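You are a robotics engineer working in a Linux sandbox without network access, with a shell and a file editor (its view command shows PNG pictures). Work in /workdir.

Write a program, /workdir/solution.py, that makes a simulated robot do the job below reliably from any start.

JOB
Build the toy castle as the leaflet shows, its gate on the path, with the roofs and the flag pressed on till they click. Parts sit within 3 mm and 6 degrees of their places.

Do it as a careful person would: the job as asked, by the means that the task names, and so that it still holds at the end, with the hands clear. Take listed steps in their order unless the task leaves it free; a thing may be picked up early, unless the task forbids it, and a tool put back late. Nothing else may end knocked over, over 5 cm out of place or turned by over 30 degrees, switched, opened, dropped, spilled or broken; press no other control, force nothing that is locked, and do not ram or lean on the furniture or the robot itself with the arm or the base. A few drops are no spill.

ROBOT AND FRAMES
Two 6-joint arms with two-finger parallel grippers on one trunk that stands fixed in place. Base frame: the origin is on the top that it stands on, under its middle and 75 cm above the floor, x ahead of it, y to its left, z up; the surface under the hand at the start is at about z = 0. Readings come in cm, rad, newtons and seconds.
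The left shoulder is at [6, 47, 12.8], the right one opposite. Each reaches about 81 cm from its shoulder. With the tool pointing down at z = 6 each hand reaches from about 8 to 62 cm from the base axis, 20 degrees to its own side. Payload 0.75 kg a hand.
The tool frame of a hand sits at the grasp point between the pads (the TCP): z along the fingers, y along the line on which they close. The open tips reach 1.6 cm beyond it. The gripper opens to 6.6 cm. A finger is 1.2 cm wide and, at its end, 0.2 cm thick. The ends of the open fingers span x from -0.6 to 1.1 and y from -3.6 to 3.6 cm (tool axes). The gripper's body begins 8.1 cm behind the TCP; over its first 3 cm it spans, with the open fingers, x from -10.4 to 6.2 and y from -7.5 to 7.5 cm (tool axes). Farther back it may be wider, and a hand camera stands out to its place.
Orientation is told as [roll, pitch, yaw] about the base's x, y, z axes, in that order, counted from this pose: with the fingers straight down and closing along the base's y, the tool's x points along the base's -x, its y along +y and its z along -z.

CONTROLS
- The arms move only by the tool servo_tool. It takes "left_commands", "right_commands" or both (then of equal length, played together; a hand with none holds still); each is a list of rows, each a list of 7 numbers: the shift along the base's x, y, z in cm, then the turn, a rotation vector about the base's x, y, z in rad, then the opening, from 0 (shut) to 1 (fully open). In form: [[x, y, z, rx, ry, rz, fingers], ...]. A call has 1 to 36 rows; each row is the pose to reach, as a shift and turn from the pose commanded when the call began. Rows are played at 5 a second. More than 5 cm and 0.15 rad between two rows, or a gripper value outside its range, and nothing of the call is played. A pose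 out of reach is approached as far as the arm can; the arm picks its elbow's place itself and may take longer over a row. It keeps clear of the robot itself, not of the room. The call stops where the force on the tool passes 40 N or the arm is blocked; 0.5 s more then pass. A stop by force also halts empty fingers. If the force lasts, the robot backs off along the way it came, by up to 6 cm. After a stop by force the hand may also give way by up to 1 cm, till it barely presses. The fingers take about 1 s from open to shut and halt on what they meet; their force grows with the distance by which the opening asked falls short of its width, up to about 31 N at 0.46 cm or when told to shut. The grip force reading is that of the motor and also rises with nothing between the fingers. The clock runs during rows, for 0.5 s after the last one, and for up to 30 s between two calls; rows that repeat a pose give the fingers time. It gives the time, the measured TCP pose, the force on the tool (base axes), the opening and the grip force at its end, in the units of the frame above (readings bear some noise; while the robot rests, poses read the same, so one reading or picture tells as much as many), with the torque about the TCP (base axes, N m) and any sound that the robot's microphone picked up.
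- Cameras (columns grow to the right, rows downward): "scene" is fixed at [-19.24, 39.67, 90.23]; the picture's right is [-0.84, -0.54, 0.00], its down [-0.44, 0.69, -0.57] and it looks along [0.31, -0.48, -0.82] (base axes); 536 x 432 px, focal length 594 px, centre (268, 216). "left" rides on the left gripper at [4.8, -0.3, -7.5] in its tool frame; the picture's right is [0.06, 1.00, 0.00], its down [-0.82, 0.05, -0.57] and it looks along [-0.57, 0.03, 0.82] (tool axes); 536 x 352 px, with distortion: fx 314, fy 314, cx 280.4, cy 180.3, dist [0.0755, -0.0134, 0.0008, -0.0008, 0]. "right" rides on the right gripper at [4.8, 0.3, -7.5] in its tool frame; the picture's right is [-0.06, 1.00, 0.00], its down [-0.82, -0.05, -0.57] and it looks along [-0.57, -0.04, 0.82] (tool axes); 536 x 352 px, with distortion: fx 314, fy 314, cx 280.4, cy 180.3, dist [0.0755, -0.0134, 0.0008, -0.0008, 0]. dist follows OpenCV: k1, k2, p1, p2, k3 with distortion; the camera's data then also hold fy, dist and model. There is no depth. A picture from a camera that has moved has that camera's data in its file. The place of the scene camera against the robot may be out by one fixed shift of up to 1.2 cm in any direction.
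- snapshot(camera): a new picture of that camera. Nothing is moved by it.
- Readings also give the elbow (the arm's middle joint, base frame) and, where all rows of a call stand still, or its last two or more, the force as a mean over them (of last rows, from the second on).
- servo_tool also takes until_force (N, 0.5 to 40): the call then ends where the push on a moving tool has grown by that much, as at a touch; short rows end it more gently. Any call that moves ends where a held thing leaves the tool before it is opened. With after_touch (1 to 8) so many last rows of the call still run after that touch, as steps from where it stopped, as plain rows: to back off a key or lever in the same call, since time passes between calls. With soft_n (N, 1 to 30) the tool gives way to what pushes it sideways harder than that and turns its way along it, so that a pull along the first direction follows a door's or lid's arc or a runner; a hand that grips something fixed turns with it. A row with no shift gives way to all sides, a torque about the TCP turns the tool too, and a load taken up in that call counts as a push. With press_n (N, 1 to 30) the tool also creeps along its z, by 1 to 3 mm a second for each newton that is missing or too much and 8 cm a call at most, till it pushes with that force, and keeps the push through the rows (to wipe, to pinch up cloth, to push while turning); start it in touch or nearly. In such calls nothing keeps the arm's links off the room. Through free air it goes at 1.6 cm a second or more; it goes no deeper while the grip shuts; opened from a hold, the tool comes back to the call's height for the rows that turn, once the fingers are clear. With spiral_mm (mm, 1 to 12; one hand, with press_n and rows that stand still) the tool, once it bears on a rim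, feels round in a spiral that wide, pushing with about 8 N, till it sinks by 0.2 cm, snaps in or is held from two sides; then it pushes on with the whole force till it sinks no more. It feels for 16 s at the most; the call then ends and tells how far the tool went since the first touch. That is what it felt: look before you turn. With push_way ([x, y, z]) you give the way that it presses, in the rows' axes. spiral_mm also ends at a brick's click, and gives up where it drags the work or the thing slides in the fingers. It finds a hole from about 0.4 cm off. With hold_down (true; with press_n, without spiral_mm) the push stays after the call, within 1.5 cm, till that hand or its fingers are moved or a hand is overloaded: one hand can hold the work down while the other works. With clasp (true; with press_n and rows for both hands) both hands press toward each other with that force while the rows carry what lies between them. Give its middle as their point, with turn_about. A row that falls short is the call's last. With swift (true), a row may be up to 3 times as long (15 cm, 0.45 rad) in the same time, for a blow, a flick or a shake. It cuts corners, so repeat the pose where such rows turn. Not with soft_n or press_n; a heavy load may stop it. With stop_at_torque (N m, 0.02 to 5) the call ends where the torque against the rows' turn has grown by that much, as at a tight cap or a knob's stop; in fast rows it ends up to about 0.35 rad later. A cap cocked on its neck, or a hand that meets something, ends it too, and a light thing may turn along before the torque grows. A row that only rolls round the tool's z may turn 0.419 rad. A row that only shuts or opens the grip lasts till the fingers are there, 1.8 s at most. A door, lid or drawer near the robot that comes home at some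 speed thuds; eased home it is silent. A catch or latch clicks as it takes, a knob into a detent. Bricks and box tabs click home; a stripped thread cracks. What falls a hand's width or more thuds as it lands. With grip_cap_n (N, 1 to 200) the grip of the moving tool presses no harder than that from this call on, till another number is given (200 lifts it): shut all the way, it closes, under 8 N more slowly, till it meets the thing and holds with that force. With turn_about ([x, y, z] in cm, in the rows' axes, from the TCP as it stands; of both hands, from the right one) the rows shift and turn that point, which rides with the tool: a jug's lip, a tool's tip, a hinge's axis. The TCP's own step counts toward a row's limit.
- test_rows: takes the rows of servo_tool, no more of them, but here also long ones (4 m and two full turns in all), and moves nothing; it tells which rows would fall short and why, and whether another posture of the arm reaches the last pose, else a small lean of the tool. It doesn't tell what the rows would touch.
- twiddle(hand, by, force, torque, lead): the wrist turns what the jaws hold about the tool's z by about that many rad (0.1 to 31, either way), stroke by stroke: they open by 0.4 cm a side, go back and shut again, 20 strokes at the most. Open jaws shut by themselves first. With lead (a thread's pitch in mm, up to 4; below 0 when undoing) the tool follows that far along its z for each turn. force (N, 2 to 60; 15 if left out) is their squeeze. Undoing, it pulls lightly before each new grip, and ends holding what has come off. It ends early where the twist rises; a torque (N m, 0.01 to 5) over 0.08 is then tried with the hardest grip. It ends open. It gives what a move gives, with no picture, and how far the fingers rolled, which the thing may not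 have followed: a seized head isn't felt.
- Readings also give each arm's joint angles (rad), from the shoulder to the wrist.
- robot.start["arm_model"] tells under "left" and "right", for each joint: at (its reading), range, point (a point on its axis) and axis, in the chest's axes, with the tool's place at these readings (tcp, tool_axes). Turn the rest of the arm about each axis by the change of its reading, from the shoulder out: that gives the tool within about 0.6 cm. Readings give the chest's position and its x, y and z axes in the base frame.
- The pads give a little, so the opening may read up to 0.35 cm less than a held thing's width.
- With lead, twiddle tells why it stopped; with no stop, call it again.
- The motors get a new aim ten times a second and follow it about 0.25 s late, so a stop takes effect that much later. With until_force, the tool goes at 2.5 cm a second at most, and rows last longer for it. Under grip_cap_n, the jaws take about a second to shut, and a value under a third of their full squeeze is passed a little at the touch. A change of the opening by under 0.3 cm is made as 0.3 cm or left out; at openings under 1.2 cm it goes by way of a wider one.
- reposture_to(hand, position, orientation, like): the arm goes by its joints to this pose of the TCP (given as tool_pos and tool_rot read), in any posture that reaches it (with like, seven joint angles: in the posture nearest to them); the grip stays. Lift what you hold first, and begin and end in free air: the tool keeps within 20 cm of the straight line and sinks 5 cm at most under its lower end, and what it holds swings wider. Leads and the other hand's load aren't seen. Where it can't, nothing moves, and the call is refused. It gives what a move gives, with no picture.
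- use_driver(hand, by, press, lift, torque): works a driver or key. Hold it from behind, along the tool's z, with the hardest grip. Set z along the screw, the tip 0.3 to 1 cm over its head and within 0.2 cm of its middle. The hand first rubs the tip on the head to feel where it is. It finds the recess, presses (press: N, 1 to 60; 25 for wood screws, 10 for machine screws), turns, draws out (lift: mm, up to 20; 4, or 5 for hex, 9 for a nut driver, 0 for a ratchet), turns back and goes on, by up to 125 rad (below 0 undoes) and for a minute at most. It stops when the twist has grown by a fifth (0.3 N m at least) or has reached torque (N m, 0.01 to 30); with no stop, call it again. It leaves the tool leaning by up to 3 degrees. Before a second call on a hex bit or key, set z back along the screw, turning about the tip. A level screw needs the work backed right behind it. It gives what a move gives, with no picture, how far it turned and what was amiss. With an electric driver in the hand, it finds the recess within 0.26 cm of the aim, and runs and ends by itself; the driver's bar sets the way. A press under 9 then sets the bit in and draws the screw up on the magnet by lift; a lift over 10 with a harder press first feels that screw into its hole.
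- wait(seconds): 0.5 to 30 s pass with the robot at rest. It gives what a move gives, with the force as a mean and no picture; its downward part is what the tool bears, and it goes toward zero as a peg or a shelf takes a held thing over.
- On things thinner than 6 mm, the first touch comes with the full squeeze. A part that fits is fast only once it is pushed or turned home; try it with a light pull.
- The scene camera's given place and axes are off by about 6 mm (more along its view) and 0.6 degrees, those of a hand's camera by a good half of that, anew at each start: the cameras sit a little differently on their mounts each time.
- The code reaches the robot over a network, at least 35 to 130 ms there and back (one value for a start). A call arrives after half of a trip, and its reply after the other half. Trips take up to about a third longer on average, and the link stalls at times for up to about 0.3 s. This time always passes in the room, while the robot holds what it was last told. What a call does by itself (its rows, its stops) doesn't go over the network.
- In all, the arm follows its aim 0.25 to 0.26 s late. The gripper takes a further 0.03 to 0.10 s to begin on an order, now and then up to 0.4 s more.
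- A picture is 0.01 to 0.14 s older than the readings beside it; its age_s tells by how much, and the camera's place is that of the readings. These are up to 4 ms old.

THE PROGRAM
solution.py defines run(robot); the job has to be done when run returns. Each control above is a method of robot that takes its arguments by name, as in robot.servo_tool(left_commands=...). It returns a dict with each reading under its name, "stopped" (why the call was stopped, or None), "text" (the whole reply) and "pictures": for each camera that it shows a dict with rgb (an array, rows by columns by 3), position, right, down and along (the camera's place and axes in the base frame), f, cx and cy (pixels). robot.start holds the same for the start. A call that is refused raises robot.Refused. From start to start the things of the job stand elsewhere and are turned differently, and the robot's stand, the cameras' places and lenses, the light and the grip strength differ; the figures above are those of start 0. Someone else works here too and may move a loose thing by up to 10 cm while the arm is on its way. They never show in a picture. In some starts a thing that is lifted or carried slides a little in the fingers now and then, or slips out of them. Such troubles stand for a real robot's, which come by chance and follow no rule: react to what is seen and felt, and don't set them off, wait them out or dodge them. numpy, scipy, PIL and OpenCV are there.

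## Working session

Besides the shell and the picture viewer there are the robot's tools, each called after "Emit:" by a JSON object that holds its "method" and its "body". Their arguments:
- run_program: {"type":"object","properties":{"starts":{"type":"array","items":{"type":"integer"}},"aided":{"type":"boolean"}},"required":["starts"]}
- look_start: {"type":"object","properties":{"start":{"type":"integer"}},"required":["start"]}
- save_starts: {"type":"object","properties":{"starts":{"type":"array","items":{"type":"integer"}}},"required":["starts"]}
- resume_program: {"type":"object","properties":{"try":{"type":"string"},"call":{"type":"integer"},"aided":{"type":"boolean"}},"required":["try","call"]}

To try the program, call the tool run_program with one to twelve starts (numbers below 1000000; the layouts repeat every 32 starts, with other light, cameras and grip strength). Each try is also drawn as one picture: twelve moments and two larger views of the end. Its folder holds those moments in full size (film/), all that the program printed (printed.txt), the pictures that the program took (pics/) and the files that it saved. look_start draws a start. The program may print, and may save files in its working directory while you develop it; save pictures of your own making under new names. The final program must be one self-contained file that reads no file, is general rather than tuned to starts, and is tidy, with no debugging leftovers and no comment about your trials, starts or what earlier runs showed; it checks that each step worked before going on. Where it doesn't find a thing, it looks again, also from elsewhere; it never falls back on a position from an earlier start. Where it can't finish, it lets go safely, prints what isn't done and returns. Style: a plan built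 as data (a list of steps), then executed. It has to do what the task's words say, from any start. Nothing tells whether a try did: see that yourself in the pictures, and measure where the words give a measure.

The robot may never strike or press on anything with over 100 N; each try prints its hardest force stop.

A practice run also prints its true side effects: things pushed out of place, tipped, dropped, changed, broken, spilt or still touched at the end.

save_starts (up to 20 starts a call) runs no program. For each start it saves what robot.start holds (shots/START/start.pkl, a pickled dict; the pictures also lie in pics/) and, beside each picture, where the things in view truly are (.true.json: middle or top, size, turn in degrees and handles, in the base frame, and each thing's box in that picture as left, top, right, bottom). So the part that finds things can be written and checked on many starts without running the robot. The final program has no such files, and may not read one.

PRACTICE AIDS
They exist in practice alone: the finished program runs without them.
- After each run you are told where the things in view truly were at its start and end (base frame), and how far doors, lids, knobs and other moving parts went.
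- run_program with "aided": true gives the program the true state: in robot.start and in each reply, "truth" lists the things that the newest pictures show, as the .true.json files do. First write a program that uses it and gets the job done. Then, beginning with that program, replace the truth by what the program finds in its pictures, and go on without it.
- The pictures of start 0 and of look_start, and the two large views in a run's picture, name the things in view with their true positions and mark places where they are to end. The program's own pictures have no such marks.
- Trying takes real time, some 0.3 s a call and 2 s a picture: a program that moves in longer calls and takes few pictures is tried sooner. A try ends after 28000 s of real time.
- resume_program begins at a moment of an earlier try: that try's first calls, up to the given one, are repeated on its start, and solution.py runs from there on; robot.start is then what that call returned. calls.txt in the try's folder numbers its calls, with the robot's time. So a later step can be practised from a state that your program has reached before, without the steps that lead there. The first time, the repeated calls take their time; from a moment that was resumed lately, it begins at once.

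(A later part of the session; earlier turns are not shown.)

```bash
cd /workdir; ls; ls src dev; wc -l src/* dev/*; ls runs
```

```text
__pycache__
dev
pics
runs
shots
solution.py
src
start0
view
dev:
C.pkl
base.py
basefits.pkl
cal.pkl
dims.py
ex1.py
ex10.py
ex11.py
ex12.py
ex2.py
ex3.py
ex4.py
ex5.py
ex6.py
ex7.py
ex8.py
ex9.py
exbase.py
fingers0.pkl
fit0.py
grid.py
grip_views.pkl
hy.py
kin.py
lay.py
lib.py
mk.sh
mont.py
parts0.pkl
plot.py
t1.py
t10.py
t11.py
t12.py
t13.py
t14.py
t15.py
t16.py
t17.py
t18.py
t19.py
t2.py
t20.py
t21.py
t3.py
t4.py
t5.py
t6.py
t7.py
t8.py
t9.py
util.py
views.pkl

src:
00_head.py
10_geometry.py
20_shapes.py
30_chain.py
35_body.py
40_arm.py
50_view.py
55_calibration.py
60_room.py
65_parts.py
70_plan.py
75_choice.py
80_builder.py
       20 src/00_head.py
      239 src/10_geometry.py
      114 src/20_shapes.py
       73 src/30_chain.py
       55 src/35_body.py
      163 src/40_arm.py
      251 src/50_view.py
       43 src/55_calibration.py
      191 src/60_room.py
       76 src/65_parts.py
       50 src/70_plan.py
      157 src/75_choice.py
      189 src/80_builder.py
       11 dev/C.pkl
        3 dev/base.py
      155 dev/basefits.pkl
      314 dev/cal.pkl
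       42 dev/dims.py
       26 dev/ex1.py
       22 dev/ex10.py
       19 dev/ex11.py
       42 dev/ex12.py
       55 dev/ex2.py
       27 dev/ex3.py
       30 dev/ex4.py
       32 dev/ex5.py
       38 dev/ex6.py
       15 dev/ex7.py
       18 dev/ex8.py
        9 dev/ex9.py
       53 dev/exbase.py
    25482 dev/fingers0.pkl
       99 dev/fit0.py
       13 dev/grid.py
   170698 dev/grip_views.pkl
       21 dev/hy.py
       51 dev/kin.py
       10 dev/lay.py
        5 dev/lib.py
        2 dev/mk.sh
       12 dev/mont.py
    19401 dev/parts0.pkl
        9 dev/plot.py
       11 dev/t1.py
       14 dev/t10.py
       20 dev/t11.py
       52 dev/t12.py
       22 dev/t13.py
       34 dev/t14.py
       14 dev/t15.py
       36 dev/t16.py
       16 dev/t17.py
        7 dev/t18.py
        9 dev/t19.py
       12 dev/t2.py
       12 dev/t20.py
        5 dev/t21.py
       18 dev/t3.py
       31 dev/t4.py
       19 dev/t5.py
       15 dev/t6.py
       36 dev/t7.py
       16 dev/t8.py
        8 dev/t9.py
       31 dev/util.py
   236824 dev/views.pkl
   455597 total
002_start1
004_start0
005_start0
006_start0
007_start0
008_start0
008_start25
008_start4
009_start25
010_start0
011_start0
012_start2
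013_start5
014_start5
014_start7
015_start5
015_start7
016_start18
016_start4
017_start18
017_start4
018_start0
018_start11
018_start8
019_start32
019_start33
019_start35
019_start40
019_start41
019_start43
019_start46
019_start47
019_start51
019_start52
019_start56
019_start60
```

```bash
cd /workdir; cat src/00_head* src/10_geometry* src/20_shapes* src/30_chain* src/35_body*
```

```text
"""Builds the toy castle of the leaflet with a two-armed robot.

Lengths are in cm and angles in rad. A pose is a 4 x 4 matrix.
"""
import itertools
from dataclasses import dataclass, field
from functools import cached_property

import cv2
import numpy as np
from scipy.linalg import block_diag
from scipy.optimize import least_squares
from scipy.sparse.csgraph import dijkstra
from scipy.spatial import ConvexHull, cKDTree
from scipy.spatial.transform import Rotation

cv2.setNumThreads(1)
PI = np.pi
DEG = PI / 180
X, Y, Z = np.eye(3)


# ---------------------------------------------------------------- poses

def unit(v):
    v = np.asarray(v, float)
    return v / (np.linalg.norm(v, axis=-1, keepdims=True) + 1e-12)


def cross(a, b):
    a, b = np.asarray(a, float), np.asarray(b, float)
    return a[..., [1, 2, 0]] * b[..., [2, 0, 1]] - a[..., [2, 0, 1]] * b[..., [1, 2, 0]]


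def wrap(angle, period=2 * PI):
    return (angle + period / 2) % period - period / 2


def pose(position=(0, 0, 0), turn=(0, 0, 0)):
    """The pose with this position and rotation vector."""
    T = np.eye(4)
    T[:3, :3] = cv2.Rodrigues(np.array(turn, float))[0]
    T[:3, 3] = position
    return T


def frame(position, x, y, z):
    T = np.eye(4)
    T[:3] = np.column_stack([x, y, z, position])
    return T


def squared(T):
    """The pose with its axes made exactly square."""
    u, _, v = np.linalg.svd(T[:3, :3])
    return frame(T[:3, 3], *(u @ v).T)


def placed(x=0.0, y=0.0, z=0.0, yaw=0.0):
    return pose((x, y, z), (0, 0, yaw))


def inv(T):
    out = np.eye(4)
    out[:3, :3] = T[:3, :3].T
    out[:3, 3] = -T[:3, :3].T @ T[:3, 3]
    return out


def apply(T, points):
    return np.asarray(points, float) @ T[:3, :3].T + T[:3, 3]


def rotvec(R):
    sine = np.array([R[2, 1] - R[1, 2], R[0, 2] - R[2, 0], R[1, 0] - R[0, 1]]) / 2
    cosine = (R[0, 0] + R[1, 1] + R[2, 2] - 1) / 2
    if cosine < -0.9:
        return Rotation.from_matrix(R[:3, :3]).as_rotvec()
    length = np.sqrt(sine @ sine) + 1e-15
    return sine * np.arctan2(length, cosine) / length


def twist(T):
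    """Position and rotation vector of a pose, as six numbers."""
    return np.concatenate([T[:3, 3], rotvec(T)])


def untwist(six):
    return pose(six[:3], six[3:])


def shifted(T, by):
    out = T.copy()
    out[..., :3, 3] += by
    return out


def gap(A, B):
    """Distance and angle between two poses."""
    six = twist(inv(A) @ B)
    return np.linalg.norm(six[:3]), np.linalg.norm(six[3:])


def yaw_of(T):
    return np.arctan2(T[1, 0], T[0, 0])


def skew(v):
    return np.array([[0, -v[2], v[1]], [v[2], 0, -v[0]], [-v[1], v[0], 0]])


def adjoint(T):
    """Carries a small motion, told in the frame T, over to the frame in which T is told."""
    out = np.zeros((6, 6))
    out[:3, :3] = out[3:, 3:] = T[:3, :3]
    out[:3, 3:] = skew(T[:3, 3]) @ T[:3, :3]
    return out


class Node:
    """A frame that rides on another one, or stands in the room."""

    def __init__(self, local, parent=None):
        self.local, self.parent = local, parent

    @property
    def pose(self):
        return self.local if self.parent is None else self.parent.pose @ self.local

    def put(self, T, parent=None):
        self.local, self.parent = T if parent is None else inv(parent.pose) @ T, parent

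    def lineage(self):
        return [self] + ([] if self.parent is None else self.parent.lineage())


# ---------------------------------------------------------------- solids

def box(x0, x1, y0, y1, z0, z1):
    return np.array(list(itertools.product((x0, x1), (y0, y1), (z0, z1))), float)


def prism(outline, z0, z1):
    return np.array([(x, y, z) for x, y in outline for z in (z0, z1)], float)


def plate(outline, y0, y1):
    return np.array([(x, y, z) for x, z in outline for y in (y0, y1)], float)


def ring(radius, z, sides, start=0.0):
    angles = start + np.arange(sides) * 2 * PI / sides
    return np.column_stack([radius * np.cos(angles), radius * np.sin(angles), np.full(sides, z)])


def hexagon(half_width, z, start=0.0):
    return ring(half_width / np.cos(PI / 6), z, 6, start)


def planes_of(corners):
    """The faces of the convex hull, as rows (a, b, c, d) with ax + by + cz + d < 0 inside."""
    faces = []
    for face in ConvexHull(corners).equations:
        if not any(np.abs(face - other).max() < 1e-5 for other in faces):
            faces.append(face)
    return np.array(faces)


def clipped(corners, normal, limit):
    """The part of a convex solid with normal . p <= limit."""
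    height = corners @ np.asarray(normal, float) - limit
    kept = [p for p, h in zip(corners, height) if h <= 1e-9]
    for i, j in itertools.combinations(range(len(corners)), 2):
        if height[i] * height[j] < -1e-12:
            kept.append(corners[i] + (corners[j] - corners[i]) * height[i] / (height[i] - height[j]))
    kept = np.unique(np.round(kept, 9), axis=0)
    return kept[ConvexHull(kept).vertices]


class Solid:
    """A union of convex pieces, each given by its corners."""

    def __init__(self, pieces):
        self.pieces = [np.asarray(piece, float) for piece in pieces]
        self.faces = [planes_of(piece) for piece in self.pieces]
        self.planes = np.vstack(self.faces)
        self.first = np.cumsum([0] + [len(f) for f in self.faces[:-1]])
        self.corners = np.vstack(self.pieces)
        self.low, self.high = self.corners.min(0), self.corners.max(0)
        self.middle = (self.low + self.high) / 2
        self.radius = np.linalg.norm(self.corners - self.middle, axis=1).max()

    def distance(self, points):
        """A lower bound of each point's distance, negative inside."""
        height = points @ self.planes[:, :3].T + self.planes[:, 3]
        return np.maximum.reduceat(height, self.first, axis=1).min(axis=1)

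    def hides(self, eye, points, grown=-0.015):
        """Tells for each point whether the solid, grown by so much, lies between it and the eye."""
        hidden = np.zeros(len(points), bool)
        rays = points - eye
        along = np.clip(rays @ (self.middle - eye) / (rays ** 2).sum(1), 0, 1)
        near = np.linalg.norm(eye + along[:, None] * rays - self.middle, axis=1) < self.radius + 0.3
        if near.any():
            slope = rays[near] @ self.planes[:, :3].T
            slope[np.abs(slope) < 1e-9] = 1e-9
            t = (grown - self.planes[:, :3] @ eye - self.planes[:, 3]) / slope
            enter = np.maximum.reduceat(np.where(slope < 0, t, 0.0), self.first, axis=1)
            leave = np.minimum.reduceat(np.where(slope > 0, t, 1.0), self.first, axis=1)
            hidden[near] = (np.maximum(enter, 0) < np.minimum(leave, 1)).any(axis=1)
        return hidden

    def creases(self, spacing):
        """Points along the outer edges: rows of position, direction and the two faces' normals."""
        rows = []
        for piece, faces in zip(self.pieces, self.faces):
            on = np.abs(piece @ faces[:, :3].T + faces[:, 3]) < 1e-5
            for i, j in itertools.combinations(range(len(faces)), 2):
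                ends = piece[on[:, i] & on[:, j]]
                if len(ends) >= 2:
                    way = unit(cross(faces[i, :3], faces[j, :3]))
                    a, b = ends[np.argmin(ends @ way)], ends[np.argmax(ends @ way)]
                    rows += [np.r_[p, way, faces[i, :3], faces[j, :3]] for p in along_line(a, b, spacing)]
        rows = np.array(rows)
        point, way, one, other = np.split(rows, 4, axis=1)
        beside = [0.01 * one - 0.01 * cross(one, way), 0.01 * other + 0.01 * cross(other, way),
                  0.01 * (one + other)]
        beside += [0.01 * one + 0.01 * cross(one, way), 0.01 * other - 0.01 * cross(other, way)]
        free = np.all([self.distance(point + step) > 0 for step in beside], axis=0)
        return rows[free]

    def skin(self, spacing):
        """Points spread over the surface, for telling collisions."""
        points = [self.corners]
        for piece in self.pieces:
            for a, b, c in piece[ConvexHull(piece).simplices]:
                n = int(np.ceil(max(np.linalg.norm(a - b), np.linalg.norm(b - c), np.linalg.norm(c - a)) / spacing))
                i, j = np.triu_indices(n + 1)
                points.append(a + np.outer(i, b - a) / n + np.outer(n - j, c - a) / n)
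        points = np.vstack(points)
        points = points[self.distance(points) > -0.01]
        return points[np.sort(np.unique(np.round(points / (0.7 * spacing)), axis=0, return_index=True)[1])]


class Cloud:
    """Points on a moving solid that are to stay so much farther from things than is asked."""

    def __init__(self, points, extra=0.0):
        self.points, self.extra = points, extra
        self.middle = (points.min(0) + points.max(0)) / 2
        self.radius = np.linalg.norm(points - self.middle, axis=1).max()


def along_line(a, b, spacing):
    length = np.linalg.norm(b - a)
    if length < 0.21:
        return np.zeros((0, 3))
    n = max(1, int(round(length / spacing)))
    return a + np.outer((np.arange(n) + 0.5) / n, b - a)


# ---------------------------------------------------------------- the toy's parts
# Each part has its origin in the middle of its foot and z up, as it stands in the castle.

class Shape:
    """What a kind of thing looks like: its solid and points along the edges that a camera sees."""

    def __init__(self, colour, pieces, painted=(), spacing=0.4, bulk=None):
        self.colour = colour
        self.solid = Solid(pieces)
        self.bulk = Solid(bulk or [self.solid.corners[ConvexHull(self.solid.corners).vertices]])
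        rows = self.solid.creases(spacing)
        twins = [j for i, j in cKDTree(rows[:, :3]).query_pairs(0.75 * spacing)
                 if abs(rows[i, 3:6] @ rows[j, 3:6]) > 0.999
                 and np.linalg.norm(cross(rows[i, :3] - rows[j, :3], rows[i, 3:6])) < 0.01]
        rows = np.delete(rows, twins, axis=0)
        self.painted = np.zeros(len(rows), bool)
        for outline, normal in painted:
            for a, b in zip(outline, np.roll(outline, 1, axis=0)):
                points = along_line(a, b, spacing)
                rows = np.vstack([rows] + [np.r_[p, unit(b - a), normal, normal] for p in points])
        self.painted = np.arange(len(rows)) >= len(self.painted)
        self.points, self.ways, self.one, self.other = np.split(rows, 4, axis=1)
        self.rounded = ((self.one * self.other).sum(1) > 0.9) & ~self.painted

    @cached_property
    def cloud(self):
        return Cloud(self.bulk.skin(0.8))


def tower_shape(height, windows, half=2.2, groove=0.35, depth=0.6, mouth=0.05, foot=0.2, inset=0.02, ww=0.345, wh=1.12, wp=0.45):
    """A hexagonal tower; its two grooves lie 30 degrees to either side of x."""
    body = np.vstack([hexagon(half, foot), hexagon(half, height)])
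    sides = []
    for angle in (-PI / 6, PI / 6):
        out, across = placed(yaw=angle)[:3, :2].T
        sides.append([[(out, half - depth)]] + [
            [(-s * across, -groove), (out - s * across, half - groove - mouth)] for s in (-1, 1)])
    pieces = [np.vstack([hexagon(half - inset, 0), hexagon(half - inset, foot)])]
    for a, b in ((0, 0), (0, 2), (1, 0), (1, 1), (2, 1), (2, 2)):
        piece = body
        for normal, limit in sides[0][a] + sides[1][b]:
            piece = clipped(piece, normal, limit)
        pieces.append(piece)
    painted = []
    for angle, sill in itertools.product(np.arange(90, 271, 60) * DEG, windows):
        outline = [(half, y, sill + z) for y, z in ((-ww, 0), (ww, 0), (ww, wh), (0, wh + wp), (-ww, wh))]
        painted.append((apply(placed(yaw=angle), outline), placed(yaw=angle)[:3, 0]))
    return Shape("grey", pieces, painted)


def base_shape(span=13.0, rim=3.2, socket=2.275, top=1.33, floor=0.5, pw=1.5, p0=-6.8, p1=-0.8, pz=0.06):
    """The green plate; the path leaves it toward -y."""
    middles = ring(span / np.sqrt(3), 0, 3, PI / 2)
    outline = np.vstack([hexagon(rim, 0, PI / 2) + middle for middle in middles])[:, :2]
    outline = outline[ConvexHull(outline).vertices]
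    pieces = [prism(outline, 0, top), prism(outline, 0, floor)]
    for middle in middles:
        pieces[0] = clipped(pieces[0], unit(middle), np.linalg.norm(middle) - 1.2 * socket)
        corner = clipped(prism(outline, 0, top), -unit(middle), -3.0)
        pieces += [clipped(corner, -out, -out @ middle - socket) for out in ring(1, 0, 6)]
    path = np.array([(-pw, p0, top), (pw, p0, top), (pw, p1, top), (-pw, p1, top)])
    return Shape("green", pieces, [(path + (0, 0, pz), (0, 0, 1))], spacing=0.6)


def wall_shape(half=4.8, thick=0.3, body=4.5, top=5.3, merlon=0.485, pitch=1.7):
    pieces = [box(-half, half, -thick, thick, 0, body)]
    pieces += [box(k * pitch - merlon, k * pitch + merlon, -thick, thick, 0, top) for k in range(-2, 3)]
    return Shape("tan", pieces)


def gate_shape(half=4.8, thick=0.3, body=4.5, top=5.3, m0=2.915, m1=3.885, wide=2.5, deep=0.8, high=5.8,
               slot=1.75, gap=0.21, arch=1.3, spring=2.62):
    pieces = []
    for s in (-1, 1):
        pieces += [box(s * wide, s * half, -thick, thick, 0, body), box(s * m0, s * m1, -thick, thick, 0, top),
                   box(s * slot, s * wide, -deep, deep, 0, high), box(s * arch, s * wide, -deep, -gap, 0, high),
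                   box(s * arch, s * wide, gap, deep, 0, high)]
        angles = np.linspace(0, PI, 7)
        bow = np.column_stack([arch * np.cos(angles), spring + arch * np.sin(angles)])
        pieces += [plate([a, b, (a[0], high), (b[0], high)], s * gap, s * deep) for a, b in zip(bow, bow[1:])]
    bulk = [box(-half, half, -thick, thick, 0, top), box(-wide, wide, -deep, deep, 0, high)]
    return Shape("tan", pieces, bulk=bulk)


def portcullis_shape(half=1.7, thick=0.15, high=7.4):
    return Shape("black", [box(-half, half, -thick, thick, 0, high)], spacing=0.3)


def roof_shape(colour, half=2.6, skirt=0.9, top=4.9, crown=0.01, pin=0.0, pin_top=4.9):
    pieces = [np.vstack([hexagon(half, 0), hexagon(half, skirt), hexagon(crown, top)])]
    if pin:
        pieces.append(np.vstack([ring(pin, top, 16), ring(pin, pin_top, 16)]))
    return Shape(colour, pieces)


def flag_shape(cup=0.64, cup_top=1.1, neck=1.45, pole=0.24, high=5.2, f0=3.1, f1=5.03, reach=2.93, tip=4.03, thick=0.04):
    """The pennant points along x."""
    pieces = [np.vstack([ring(cup, 0, 16), ring(cup, cup_top, 16), ring(pole, neck, 16)]),
              np.vstack([ring(pole, neck, 16), ring(pole, high, 16), ring(0.08, high + 0.2, 16)]),
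              plate([(0, f0), (reach, tip), (0, f1)], -thick, thick)]
    return Shape("yellow", pieces, spacing=0.26, bulk=pieces)


def board_shape(hx=10.1, hy=7.5, top=0.9, high=2.1, rows=5.0, mid=-3.8, y0=0.0, jaw=3.05, jw=0.65, gap=0.375, thick=0.7,
                px=6.3, py=4.0, pw=1.55, pgap=0.2, pthick=0.75, phigh=2.3):
    """The stand in which the walls and the portcullis wait."""
    pieces = [box(-hx, hx, -hy, hy, 0, top)]
    for s in (-1, 1):
        for k, x in itertools.product((-1, 0, 1), (mid - jaw, mid + jaw)):
            pieces.append(box(x - jw, x + jw, y0 + k * rows + s * gap, y0 + k * rows + s * (gap + thick), top, high))
        pieces.append(box(px - pw, px + pw, py + s * pgap, py + s * (pgap + pthick), top, phigh))
    return Shape("brown", pieces, spacing=0.6, bulk=pieces)


# ---------------------------------------------------------------- an arm's joints

def spin(axis, angle, reach=0.0):
    """Poses that turn about y or z by these angles and then go so far along the new z."""
    T = np.zeros(np.shape(angle) + (4, 4))
    T[..., range(4), range(4)] = 1
    i, j = {"y": (2, 0), "z": (0, 1)}[axis]
    T[..., i, i] = T[..., j, j] = np.cos(angle)
    T[..., j, i], T[..., i, j] = np.sin(angle), -np.sin(angle)
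    T[..., :3, 3] = reach * T[..., :3, 2]
    return T


class Chain:
    """Waist, shoulder, elbow, forearm roll, wrist pitch and wrist roll, as the motors read them."""

    def __init__(self, start, side):
        model = start["arm_model"][side]
        points = np.array(model["point"])
        upper, fore = points[3] - points[1], points[5] - points[3]
        self.root = squared(frame(start["chest position"], *start["chest axes"])) @ pose(points[1])
        self.upper, self.fore = np.linalg.norm(upper), np.linalg.norm(fore)
        self.hand = np.linalg.norm(model["tcp"] - points[5])
        self.bend = np.arctan2(upper[:2] @ unit(fore[:2]), upper[2]) - model["at"][1]
        self.inward = 1 if side == "right" else -1
        self.signs = np.array([self.inward, 1, 1, self.inward, 1, self.inward])

    def links(self, q):
        """The frames at the shoulder, the elbow, the wrist (before and after its pitch) and the tool."""
        shoulder = self.root @ spin("z", q[..., 0])
        elbow = shoulder @ spin("y", q[..., 1] + self.bend, self.upper)
        wrist = elbow @ spin("y", q[..., 2] - self.bend, self.fore) @ spin("z", q[..., 3])
        hand = wrist @ spin("y", q[..., 4])
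        return shoulder, elbow, wrist, hand, hand @ spin("z", q[..., 5], self.hand)

    def tool(self, q):
        return self.links(q)[-1]

    def joints(self, T):
        """The joint angles for these poses of the tool; not a number where it is out of reach."""
        T = inv(self.root) @ T
        x, y, z = np.moveaxis(T[..., :3, 3] - self.hand * T[..., :3, 2], -1, 0)
        cos = (x * x + y * y + z * z - self.upper ** 2 - self.fore ** 2) / (2 * self.upper * self.fore)
        elbow = np.arccos(np.where(np.abs(cos) < 1, cos, np.nan))
        lift = np.arctan2(np.hypot(x, y), z) - np.arctan2(self.fore * np.sin(elbow), self.upper + self.fore * cos)
        waist = np.arctan2(y, x)
        R = np.swapaxes(spin("z", waist) @ spin("y", lift + elbow), -1, -2) @ T
        return np.stack([waist, lift - self.bend, elbow + self.bend, np.arctan2(R[..., 1, 2], R[..., 0, 2]),
                         np.arccos(np.clip(R[..., 2, 2], -1, 1)), np.arctan2(R[..., 2, 1], -R[..., 2, 0])], axis=-1)

    def jacobian(self, q):
        """How the tool moves, in its own axes, with each joint."""
        shoulder, elbow, wrist, hand, tool = inv(self.tool(q)) @ np.array(self.links(q))
        axes = np.array([shoulder[:3, 2], shoulder[:3, 1], elbow[:3, 1], wrist[:3, 2], wrist[:3, 1], tool[:3, 2]])
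        points = np.array([shoulder, shoulder, elbow, wrist, wrist, tool])[:, :3, 3]
        return np.hstack([cross(points, axes), axes]).T

    def room(self, q):
        """How far the joint that is nearest to a limit still has to go; below 0 beyond it."""
        own = q * self.signs
        out = self.upper * np.sin(q[..., 1] + self.bend) + self.fore * np.sin(q[..., 1] + q[..., 2])
        room = np.minimum((own - JOINTS_LOW).min(axis=-1), (JOINTS_HIGH - own).min(axis=-1))
        bracket = 10.4 * -np.cos(q[..., 5]) + 2.6 * np.abs(np.sin(q[..., 5]))
        bracket = 6.0 * np.sin(q[..., 4]) + np.maximum(bracket, 0) * np.minimum(np.cos(q[..., 4]), 0) - 4.2
        bracket = np.where(q[..., 4] > PI / 2, bracket / 10, 1.0)
        return np.nan_to_num(np.min([room, (out - WRIST_NEAREST) / 25, bracket], axis=0), nan=-1.0)


JOINTS_LOW = np.array([-1.3, -1.7, 0.55, -2.6, 0.25, -3.0])
JOINTS_HIGH = np.array([1.32, 1.17, 2.9, 2.6, 2.13, 3.0])
WRIST_NEAREST = 14.5


# ---------------------------------------------------------------- the robot's body

PAD = np.array([0.25, 0.0, 0.0])


def finger_shape(sign):
    """A finger with its inner face at y = 0, from sections of (z, half width, inner y, outer y)."""
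    cuts = [box(PAD[0] - half, PAD[0] + half, sign * inner, sign * outer, z, z) for z, half, inner, outer in (
        (1.63, 0.52, 0.05, 0.27), (-2.4, 1.55, 0.35, 1.8), (-4.3, 2.5, 0.5, 2.5), (-5.6, 2.75, 0.55, 2.6),
        (-7.0, 2.0, 0.5, 2.5))]
    return Solid([np.vstack(pair) for pair in zip(cuts, cuts[1:])])


FINGERS = {sign: finger_shape(sign) for sign in (-1, 1)}
HAND = Solid([box(-2.3, 2.7, -7.5, 7.5, -9.8, -7.0), box(-4.3, 2.7, -2.4, 2.4, -16.0, -9.0),
              box(-10.4, -4.0, -2.6, 2.6, -14.0, -8.1), box(3.7, 6.2, -1.4, 1.4, -8.8, -6.3),
              prism(ring(3.8, 0, 8)[:, :2], -23.0, -13.0)])
FOREARM = Solid([prism(ring(3.8, 0, 8)[:, :2], -33.0, 2.0)])
UPPER_ARM = Solid([prism(ring(5.5, 0, 8)[:, :2], -32.0, 3.0)])
TURRET = Solid([prism(ring(8.0, 0, 12)[:, :2], -12.8, 3.0), prism(ring(11.0, 0, 12)[:, :2], -12.8, -11.6)])
FINGER_CLOUDS = [(sign, Cloud(Solid([piece]).skin(spacing), extra)) for sign in (-1, 1)
                 for piece, spacing, extra in zip(FINGERS[sign].pieces, (0.45, 0.9, 1.2, 1.2), (0, 0.2, 0.3, 0.4))]
HAND_CLOUDS = [Cloud(Solid([piece]).skin(1.8), 0.8) for piece in HAND.pieces]
FOREARM_CLOUD = Cloud(FOREARM.skin(4.0), 1.5)


def gripper(width):
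    """The solids of a hand with their poses in the tool's frame."""
    return [(FINGERS[sign], pose((0, sign * width / 2, 0))) for sign in (-1, 1)] + [(HAND, np.eye(4))]


def hand_clouds(tools, widths):
    fingers = {sign: shifted(tools, tools[:, :3, 1] * np.reshape(widths, (-1, 1)) * sign / 2) for sign in (-1, 1)}
    return [(cloud, fingers[sign]) for sign, cloud in FINGER_CLOUDS] + [(cloud, tools) for cloud in HAND_CLOUDS]


def clearance(movers, obstacles, enough):
    """For each of the poses that the moving clouds take, how far they are from the obstacles, up to enough."""
    middles = np.array([poses[:, :3, :3] @ cloud.middle + poses[:, :3, 3] for cloud, poses in movers])
    reach = np.array([[cloud.radius + cloud.extra + enough] for cloud, _ in movers])
    least = np.full(middles.shape[1], float(enough))
    for solid, T in obstacles:
        back = inv(T)
        near = solid.distance(apply(back, middles.reshape(-1, 3))).reshape(middles.shape[:2]) < reach
        for k in np.flatnonzero(near.any(axis=1)):
            cloud, poses = movers[k]
            which = near[k] & (least > -0.3)
            if which.any():
                there = back @ poses[which]
                points = cloud.points @ np.swapaxes(there[:, :3, :3], 1, 2) + there[:, None, :3, 3]
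                apart = solid.distance(points.reshape(-1, 3)).reshape(len(there), -1).min(axis=1)
                least[which] = np.minimum(least[which], apart - cloud.extra)
    return least
```

```bash
cd /workdir; cat src/40_arm* src/55_cal*
```

```text
# ---------------------------------------------------------------- an arm

TOOL_DOWN = np.diag([-1.0, 1.0, -1.0])
WIDEST = 6.6


class Trouble(Exception):
    """A step did not go as planned."""


class Arm:
    """Moves one arm and knows where its hand truly is."""

    def __init__(self, robot, side):
        self.robot, self.side = robot, side
        self.chain = Chain(robot.start, side)
        self.offsets = np.zeros(6)
        self.opening, self.held = 1.0, None
        self.note(robot.start)
        self.mount = inv(self.chain.tool(self.q)) @ camera_pose(robot.start["pictures"][side])
        self.eye, self.lens = self.mount, Lens(robot.start["pictures"][side])
        self.aim = self.idle_aim()

    # -- where it is

    def note(self, reply):
        """Takes in the readings of a reply."""
        self.reply = reply
        self.width, self.force = reply[f"{self.side}_width"], np.array(reply[f"{self.side}_wrist_force"])
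        turn = Rotation.from_euler("xyz", reply[f"{self.side}_tool_rot"]).as_matrix() @ TOOL_DOWN
        read = frame(reply[f"{self.side}_tool_pos"], *turn.T)
        q = np.delete(reply[f"{self.side}_joint angles"], 2) * self.chain.signs
        weights = np.array([0.1] * 3 + [1.0] * 3)
        rows = np.vstack([self.chain.jacobian(q) * weights[:, None], np.eye(6)])
        off = np.r_[twist(inv(self.chain.tool(q)) @ read) * weights, np.zeros(6)]
        self.stand(q + np.linalg.lstsq(rows, off, rcond=None)[0])

    def stand(self, q):
        self.q, self.hand = q, Node(self.tool(q))
        if self.held:
            self.held.parent = self.hand

    def tool(self, q):
        return self.chain.tool(q + self.offsets)

    def joints(self, T):
        return self.chain.joints(T) - self.offsets

    def solids(self, q=None):
        """The arm's solids with their poses, as it stands or at these joint angles."""
        shoulder, elbow, wrist, _, tool = self.chain.links((self.q if q is None else q) + self.offsets)
        return [(TURRET, shoulder), (UPPER_ARM, elbow), (FOREARM, wrist)] + [
            (solid, tool @ T) for solid, T in gripper(self.width)]

    # -- moving

    def lag(self, q, way):
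        """How far the command has to lead each joint against weight and friction when it goes that way."""
        shoulder, elbow, wrist, _, tool = self.chain.links(q)
        weight = apply(tool, (-1, 0, -11))
        lever = [cross(weight - T[:3, 3], (0, 0, -1)) @ T[:3, axis] for T, axis in (
            (shoulder, 2), (shoulder, 1), (elbow, 1), (wrist, 2), (wrist, 1), (tool, 2))]
        friction = np.array([3.2, 8 + 0.2 * abs(lever[1]), 7.5, 2.0, 2.5, 3.3])
        return (friction * way - np.array([0, 0.52, 0.12, 1.0, 0.4, 0]) * lever) / 1000

    def idle_aim(self):
        """The aim at which the arm stays where it is and presses on nothing."""
        return self.chain.tool(self.q + self.lag(self.q, 0))

    def send(self, aims, **options):
        """Plays these commanded poses; tells whether all of them were played."""
        for first in range(0, len(aims), 36):
            part = aims[first:first + 36]
            rows = [[*(T[:3, 3] - self.aim[:3, 3]), *rotvec(T[:3, :3] @ self.aim[:3, :3].T), self.opening]
                    for T in part]
            self.note(self.robot.servo_tool(**{f"{self.side}_commands": np.round(rows, 5).tolist()}, **options))
            self.aim = part[-1]
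            if self.reply["stopped"] or any("out of reach" in key for key in self.reply):
                self.aim = self.idle_aim()
                return False
        return True

    def follow(self, path, stride=4.0, rest=1, **options):
        """Goes through these joint angles, by at most so many cm a row."""
        aims, at, last = [], self.q, self.chain.joints(self.aim)
        if not np.abs(last - at).max() < 0.3:
            last = at
        for q in path:
            ahead = q + self.lag(q, np.clip((q - at) / 0.0015, -1, 1))
            for count in itertools.count(1):
                poses = self.chain.tool(np.linspace(last, ahead, count + 1))
                steps = np.array([gap(A, B) for A, B in zip([(aims or [self.aim])[-1], *poses[1:]], poses[1:])])
                if (steps.max(0) < (stride, 0.14)).all() or count > 80:
                    break
            aims, at, last = aims + list(poses[1:]), q, ahead
        return self.send(aims + aims[-1:] * rest, **options)

    def line(self, T, spacing=2.0):
        """The joint angles along the straight way from where the tool is to this pose."""
        here = self.hand.pose
        turn, shift = rotvec(inv(here) @ T), T[:3, 3] - here[:3, 3]
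        count = 1 + int(max(np.linalg.norm(shift) / spacing, np.linalg.norm(turn) / 0.1))
        return self.joints(np.array([shifted(here @ pose(turn=turn * k / count), shift * k / count)
                                     for k in range(1, count + 1)]))

    def slide(self, T, stride=1.5):
        path = self.line(T)
        if self.chain.room(path).min() < -0.04:
            raise Trouble("the way is out of reach")
        if not self.follow(path, stride):
            raise Trouble(f"the {self.side} arm was stopped: {self.reply['stopped'] or 'out of reach'}")

    def steer(self, T, point, drop=None):
        """One correction that brings this point of the tool toward its place at that pose.

        With drop, the aim sinks by so much, whatever the height of the pose.
        """
        here = self.hand.pose
        turn = rotvec(T[:3, :3] @ here[:3, :3].T)
        turn = np.clip(turn, -0.05, 0.05) * (np.linalg.norm(turn) > 0.011)
        off = np.clip(apply(T, point) - apply(here, point), -0.5, 0.5)
        if drop is not None:
            off[2] = -drop
        aim = pose(turn=turn) @ self.aim
        if not self.send([shifted(aim, apply(self.aim, point) + off - apply(aim, point))]):
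            raise Trouble(f"the {self.side} arm was stopped: {self.reply['stopped'] or 'out of reach'}")

    def above(self, T, point):
        """How far this point of the tool is over its place at that pose, and how far beside it."""
        off = apply(self.hand.pose, point) - apply(T, point)
        return off[2], np.hypot(*off[:2])

    def lower(self, T, point, stride, within=np.inf, lead=0.8):
        """Sinks step by step to the height of a pose while this point of the tool is kept over its place.

        It lingers while the point is farther aside than within. It tells whether it got down;
        it ends early where the hand has fallen behind its aim by lead.
        """
        behind, lingered = 0.0, 0
        for _ in range(120):
            height, aside = self.above(T, point)
            if height < 0.06 or behind > lead:
                break
            lingered = lingered + 1 if aside > within and lingered < 4 and behind < 0.3 else 0
            drop = 0.02 if lingered else min(stride, max(0.6 * height, 0.1 + behind / 3))
            self.steer(T, point, drop)
            behind = max(0.0, behind + drop - height + self.above(T, point)[0])
            TRACE(self, T, point, behind)  #DEV
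        return height < 0.06

    def jaws(self, width):
        self.opening = float(np.clip(width / WIDEST, 0, 1))
        self.send([self.aim] * 3)

    def look(self, screens):
        """A new picture of the hand's camera."""
        picture = self.robot.snapshot(camera=self.side)["pictures"][self.side]
        q = self.chain.joints(camera_pose(picture) @ inv(self.mount))
        if np.abs(q - self.q).max() < 0.05:
            self.stand(q)
        return View(picture, self, screens + self.solids()[:2])


# ---------------------------------------------------------------- calibration

JOINT_SPREAD, EYE_SPREAD = [0.04] * 6, [0.3, 0.3, 0.5] + [0.006] * 3
STANCE = trust(0.025, 0.002)


@dataclass
class Sighting:
    """Where a camera saw the base, and how well."""
    arm: object
    q: np.ndarray
    seen: np.ndarray
    weight: np.ndarray


def calibrate(arms, base, sightings):
    """Finds the joints' zeros, the cameras' mounts and the base's pose that agree best with the sightings."""
    spread = np.array([5.0, 5.0, 0.3] + (JOINT_SPREAD + EYE_SPREAD) * len(arms))
    first = placed(*base.local[:2, 3], 0, yaw_of(base.local))
    scales = []
    for s in sightings:
        carry = adjoint(inv(s.arm.eye @ s.seen))
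        scales.append(np.linalg.inv(np.linalg.cholesky(np.linalg.inv(s.weight) + carry @ np.linalg.inv(STANCE) @ carry.T)))

    def misfits(x):
        values = x * spread
        base.local = first @ placed(values[0], values[1], 0, values[2])
        for arm, own in zip(arms, values[3:].reshape(len(arms), -1)):
            arm.offsets, arm.eye = own[:6], arm.mount @ untwist(own[6:])
        back = inv(base.local)
        return np.array([scale @ twist(back @ s.arm.tool(s.q) @ s.arm.eye @ s.seen) for s, scale in zip(sightings, scales)])

    def residuals(x):
        off = misfits(x)
        return np.r_[(off / (1 + (off ** 2).sum(1, keepdims=True) / 40) ** 0.4).ravel(), x]

    now = np.r_[0, 0, 0, np.ravel([np.r_[a.offsets, twist(inv(a.mount) @ a.eye)] for a in arms])]
    off = misfits(least_squares(residuals, now / spread, method="lm", max_nfev=12 * len(spread)).x)
    for arm in arms:
        arm.stand(arm.q)
    return np.linalg.norm(off, axis=1)
```

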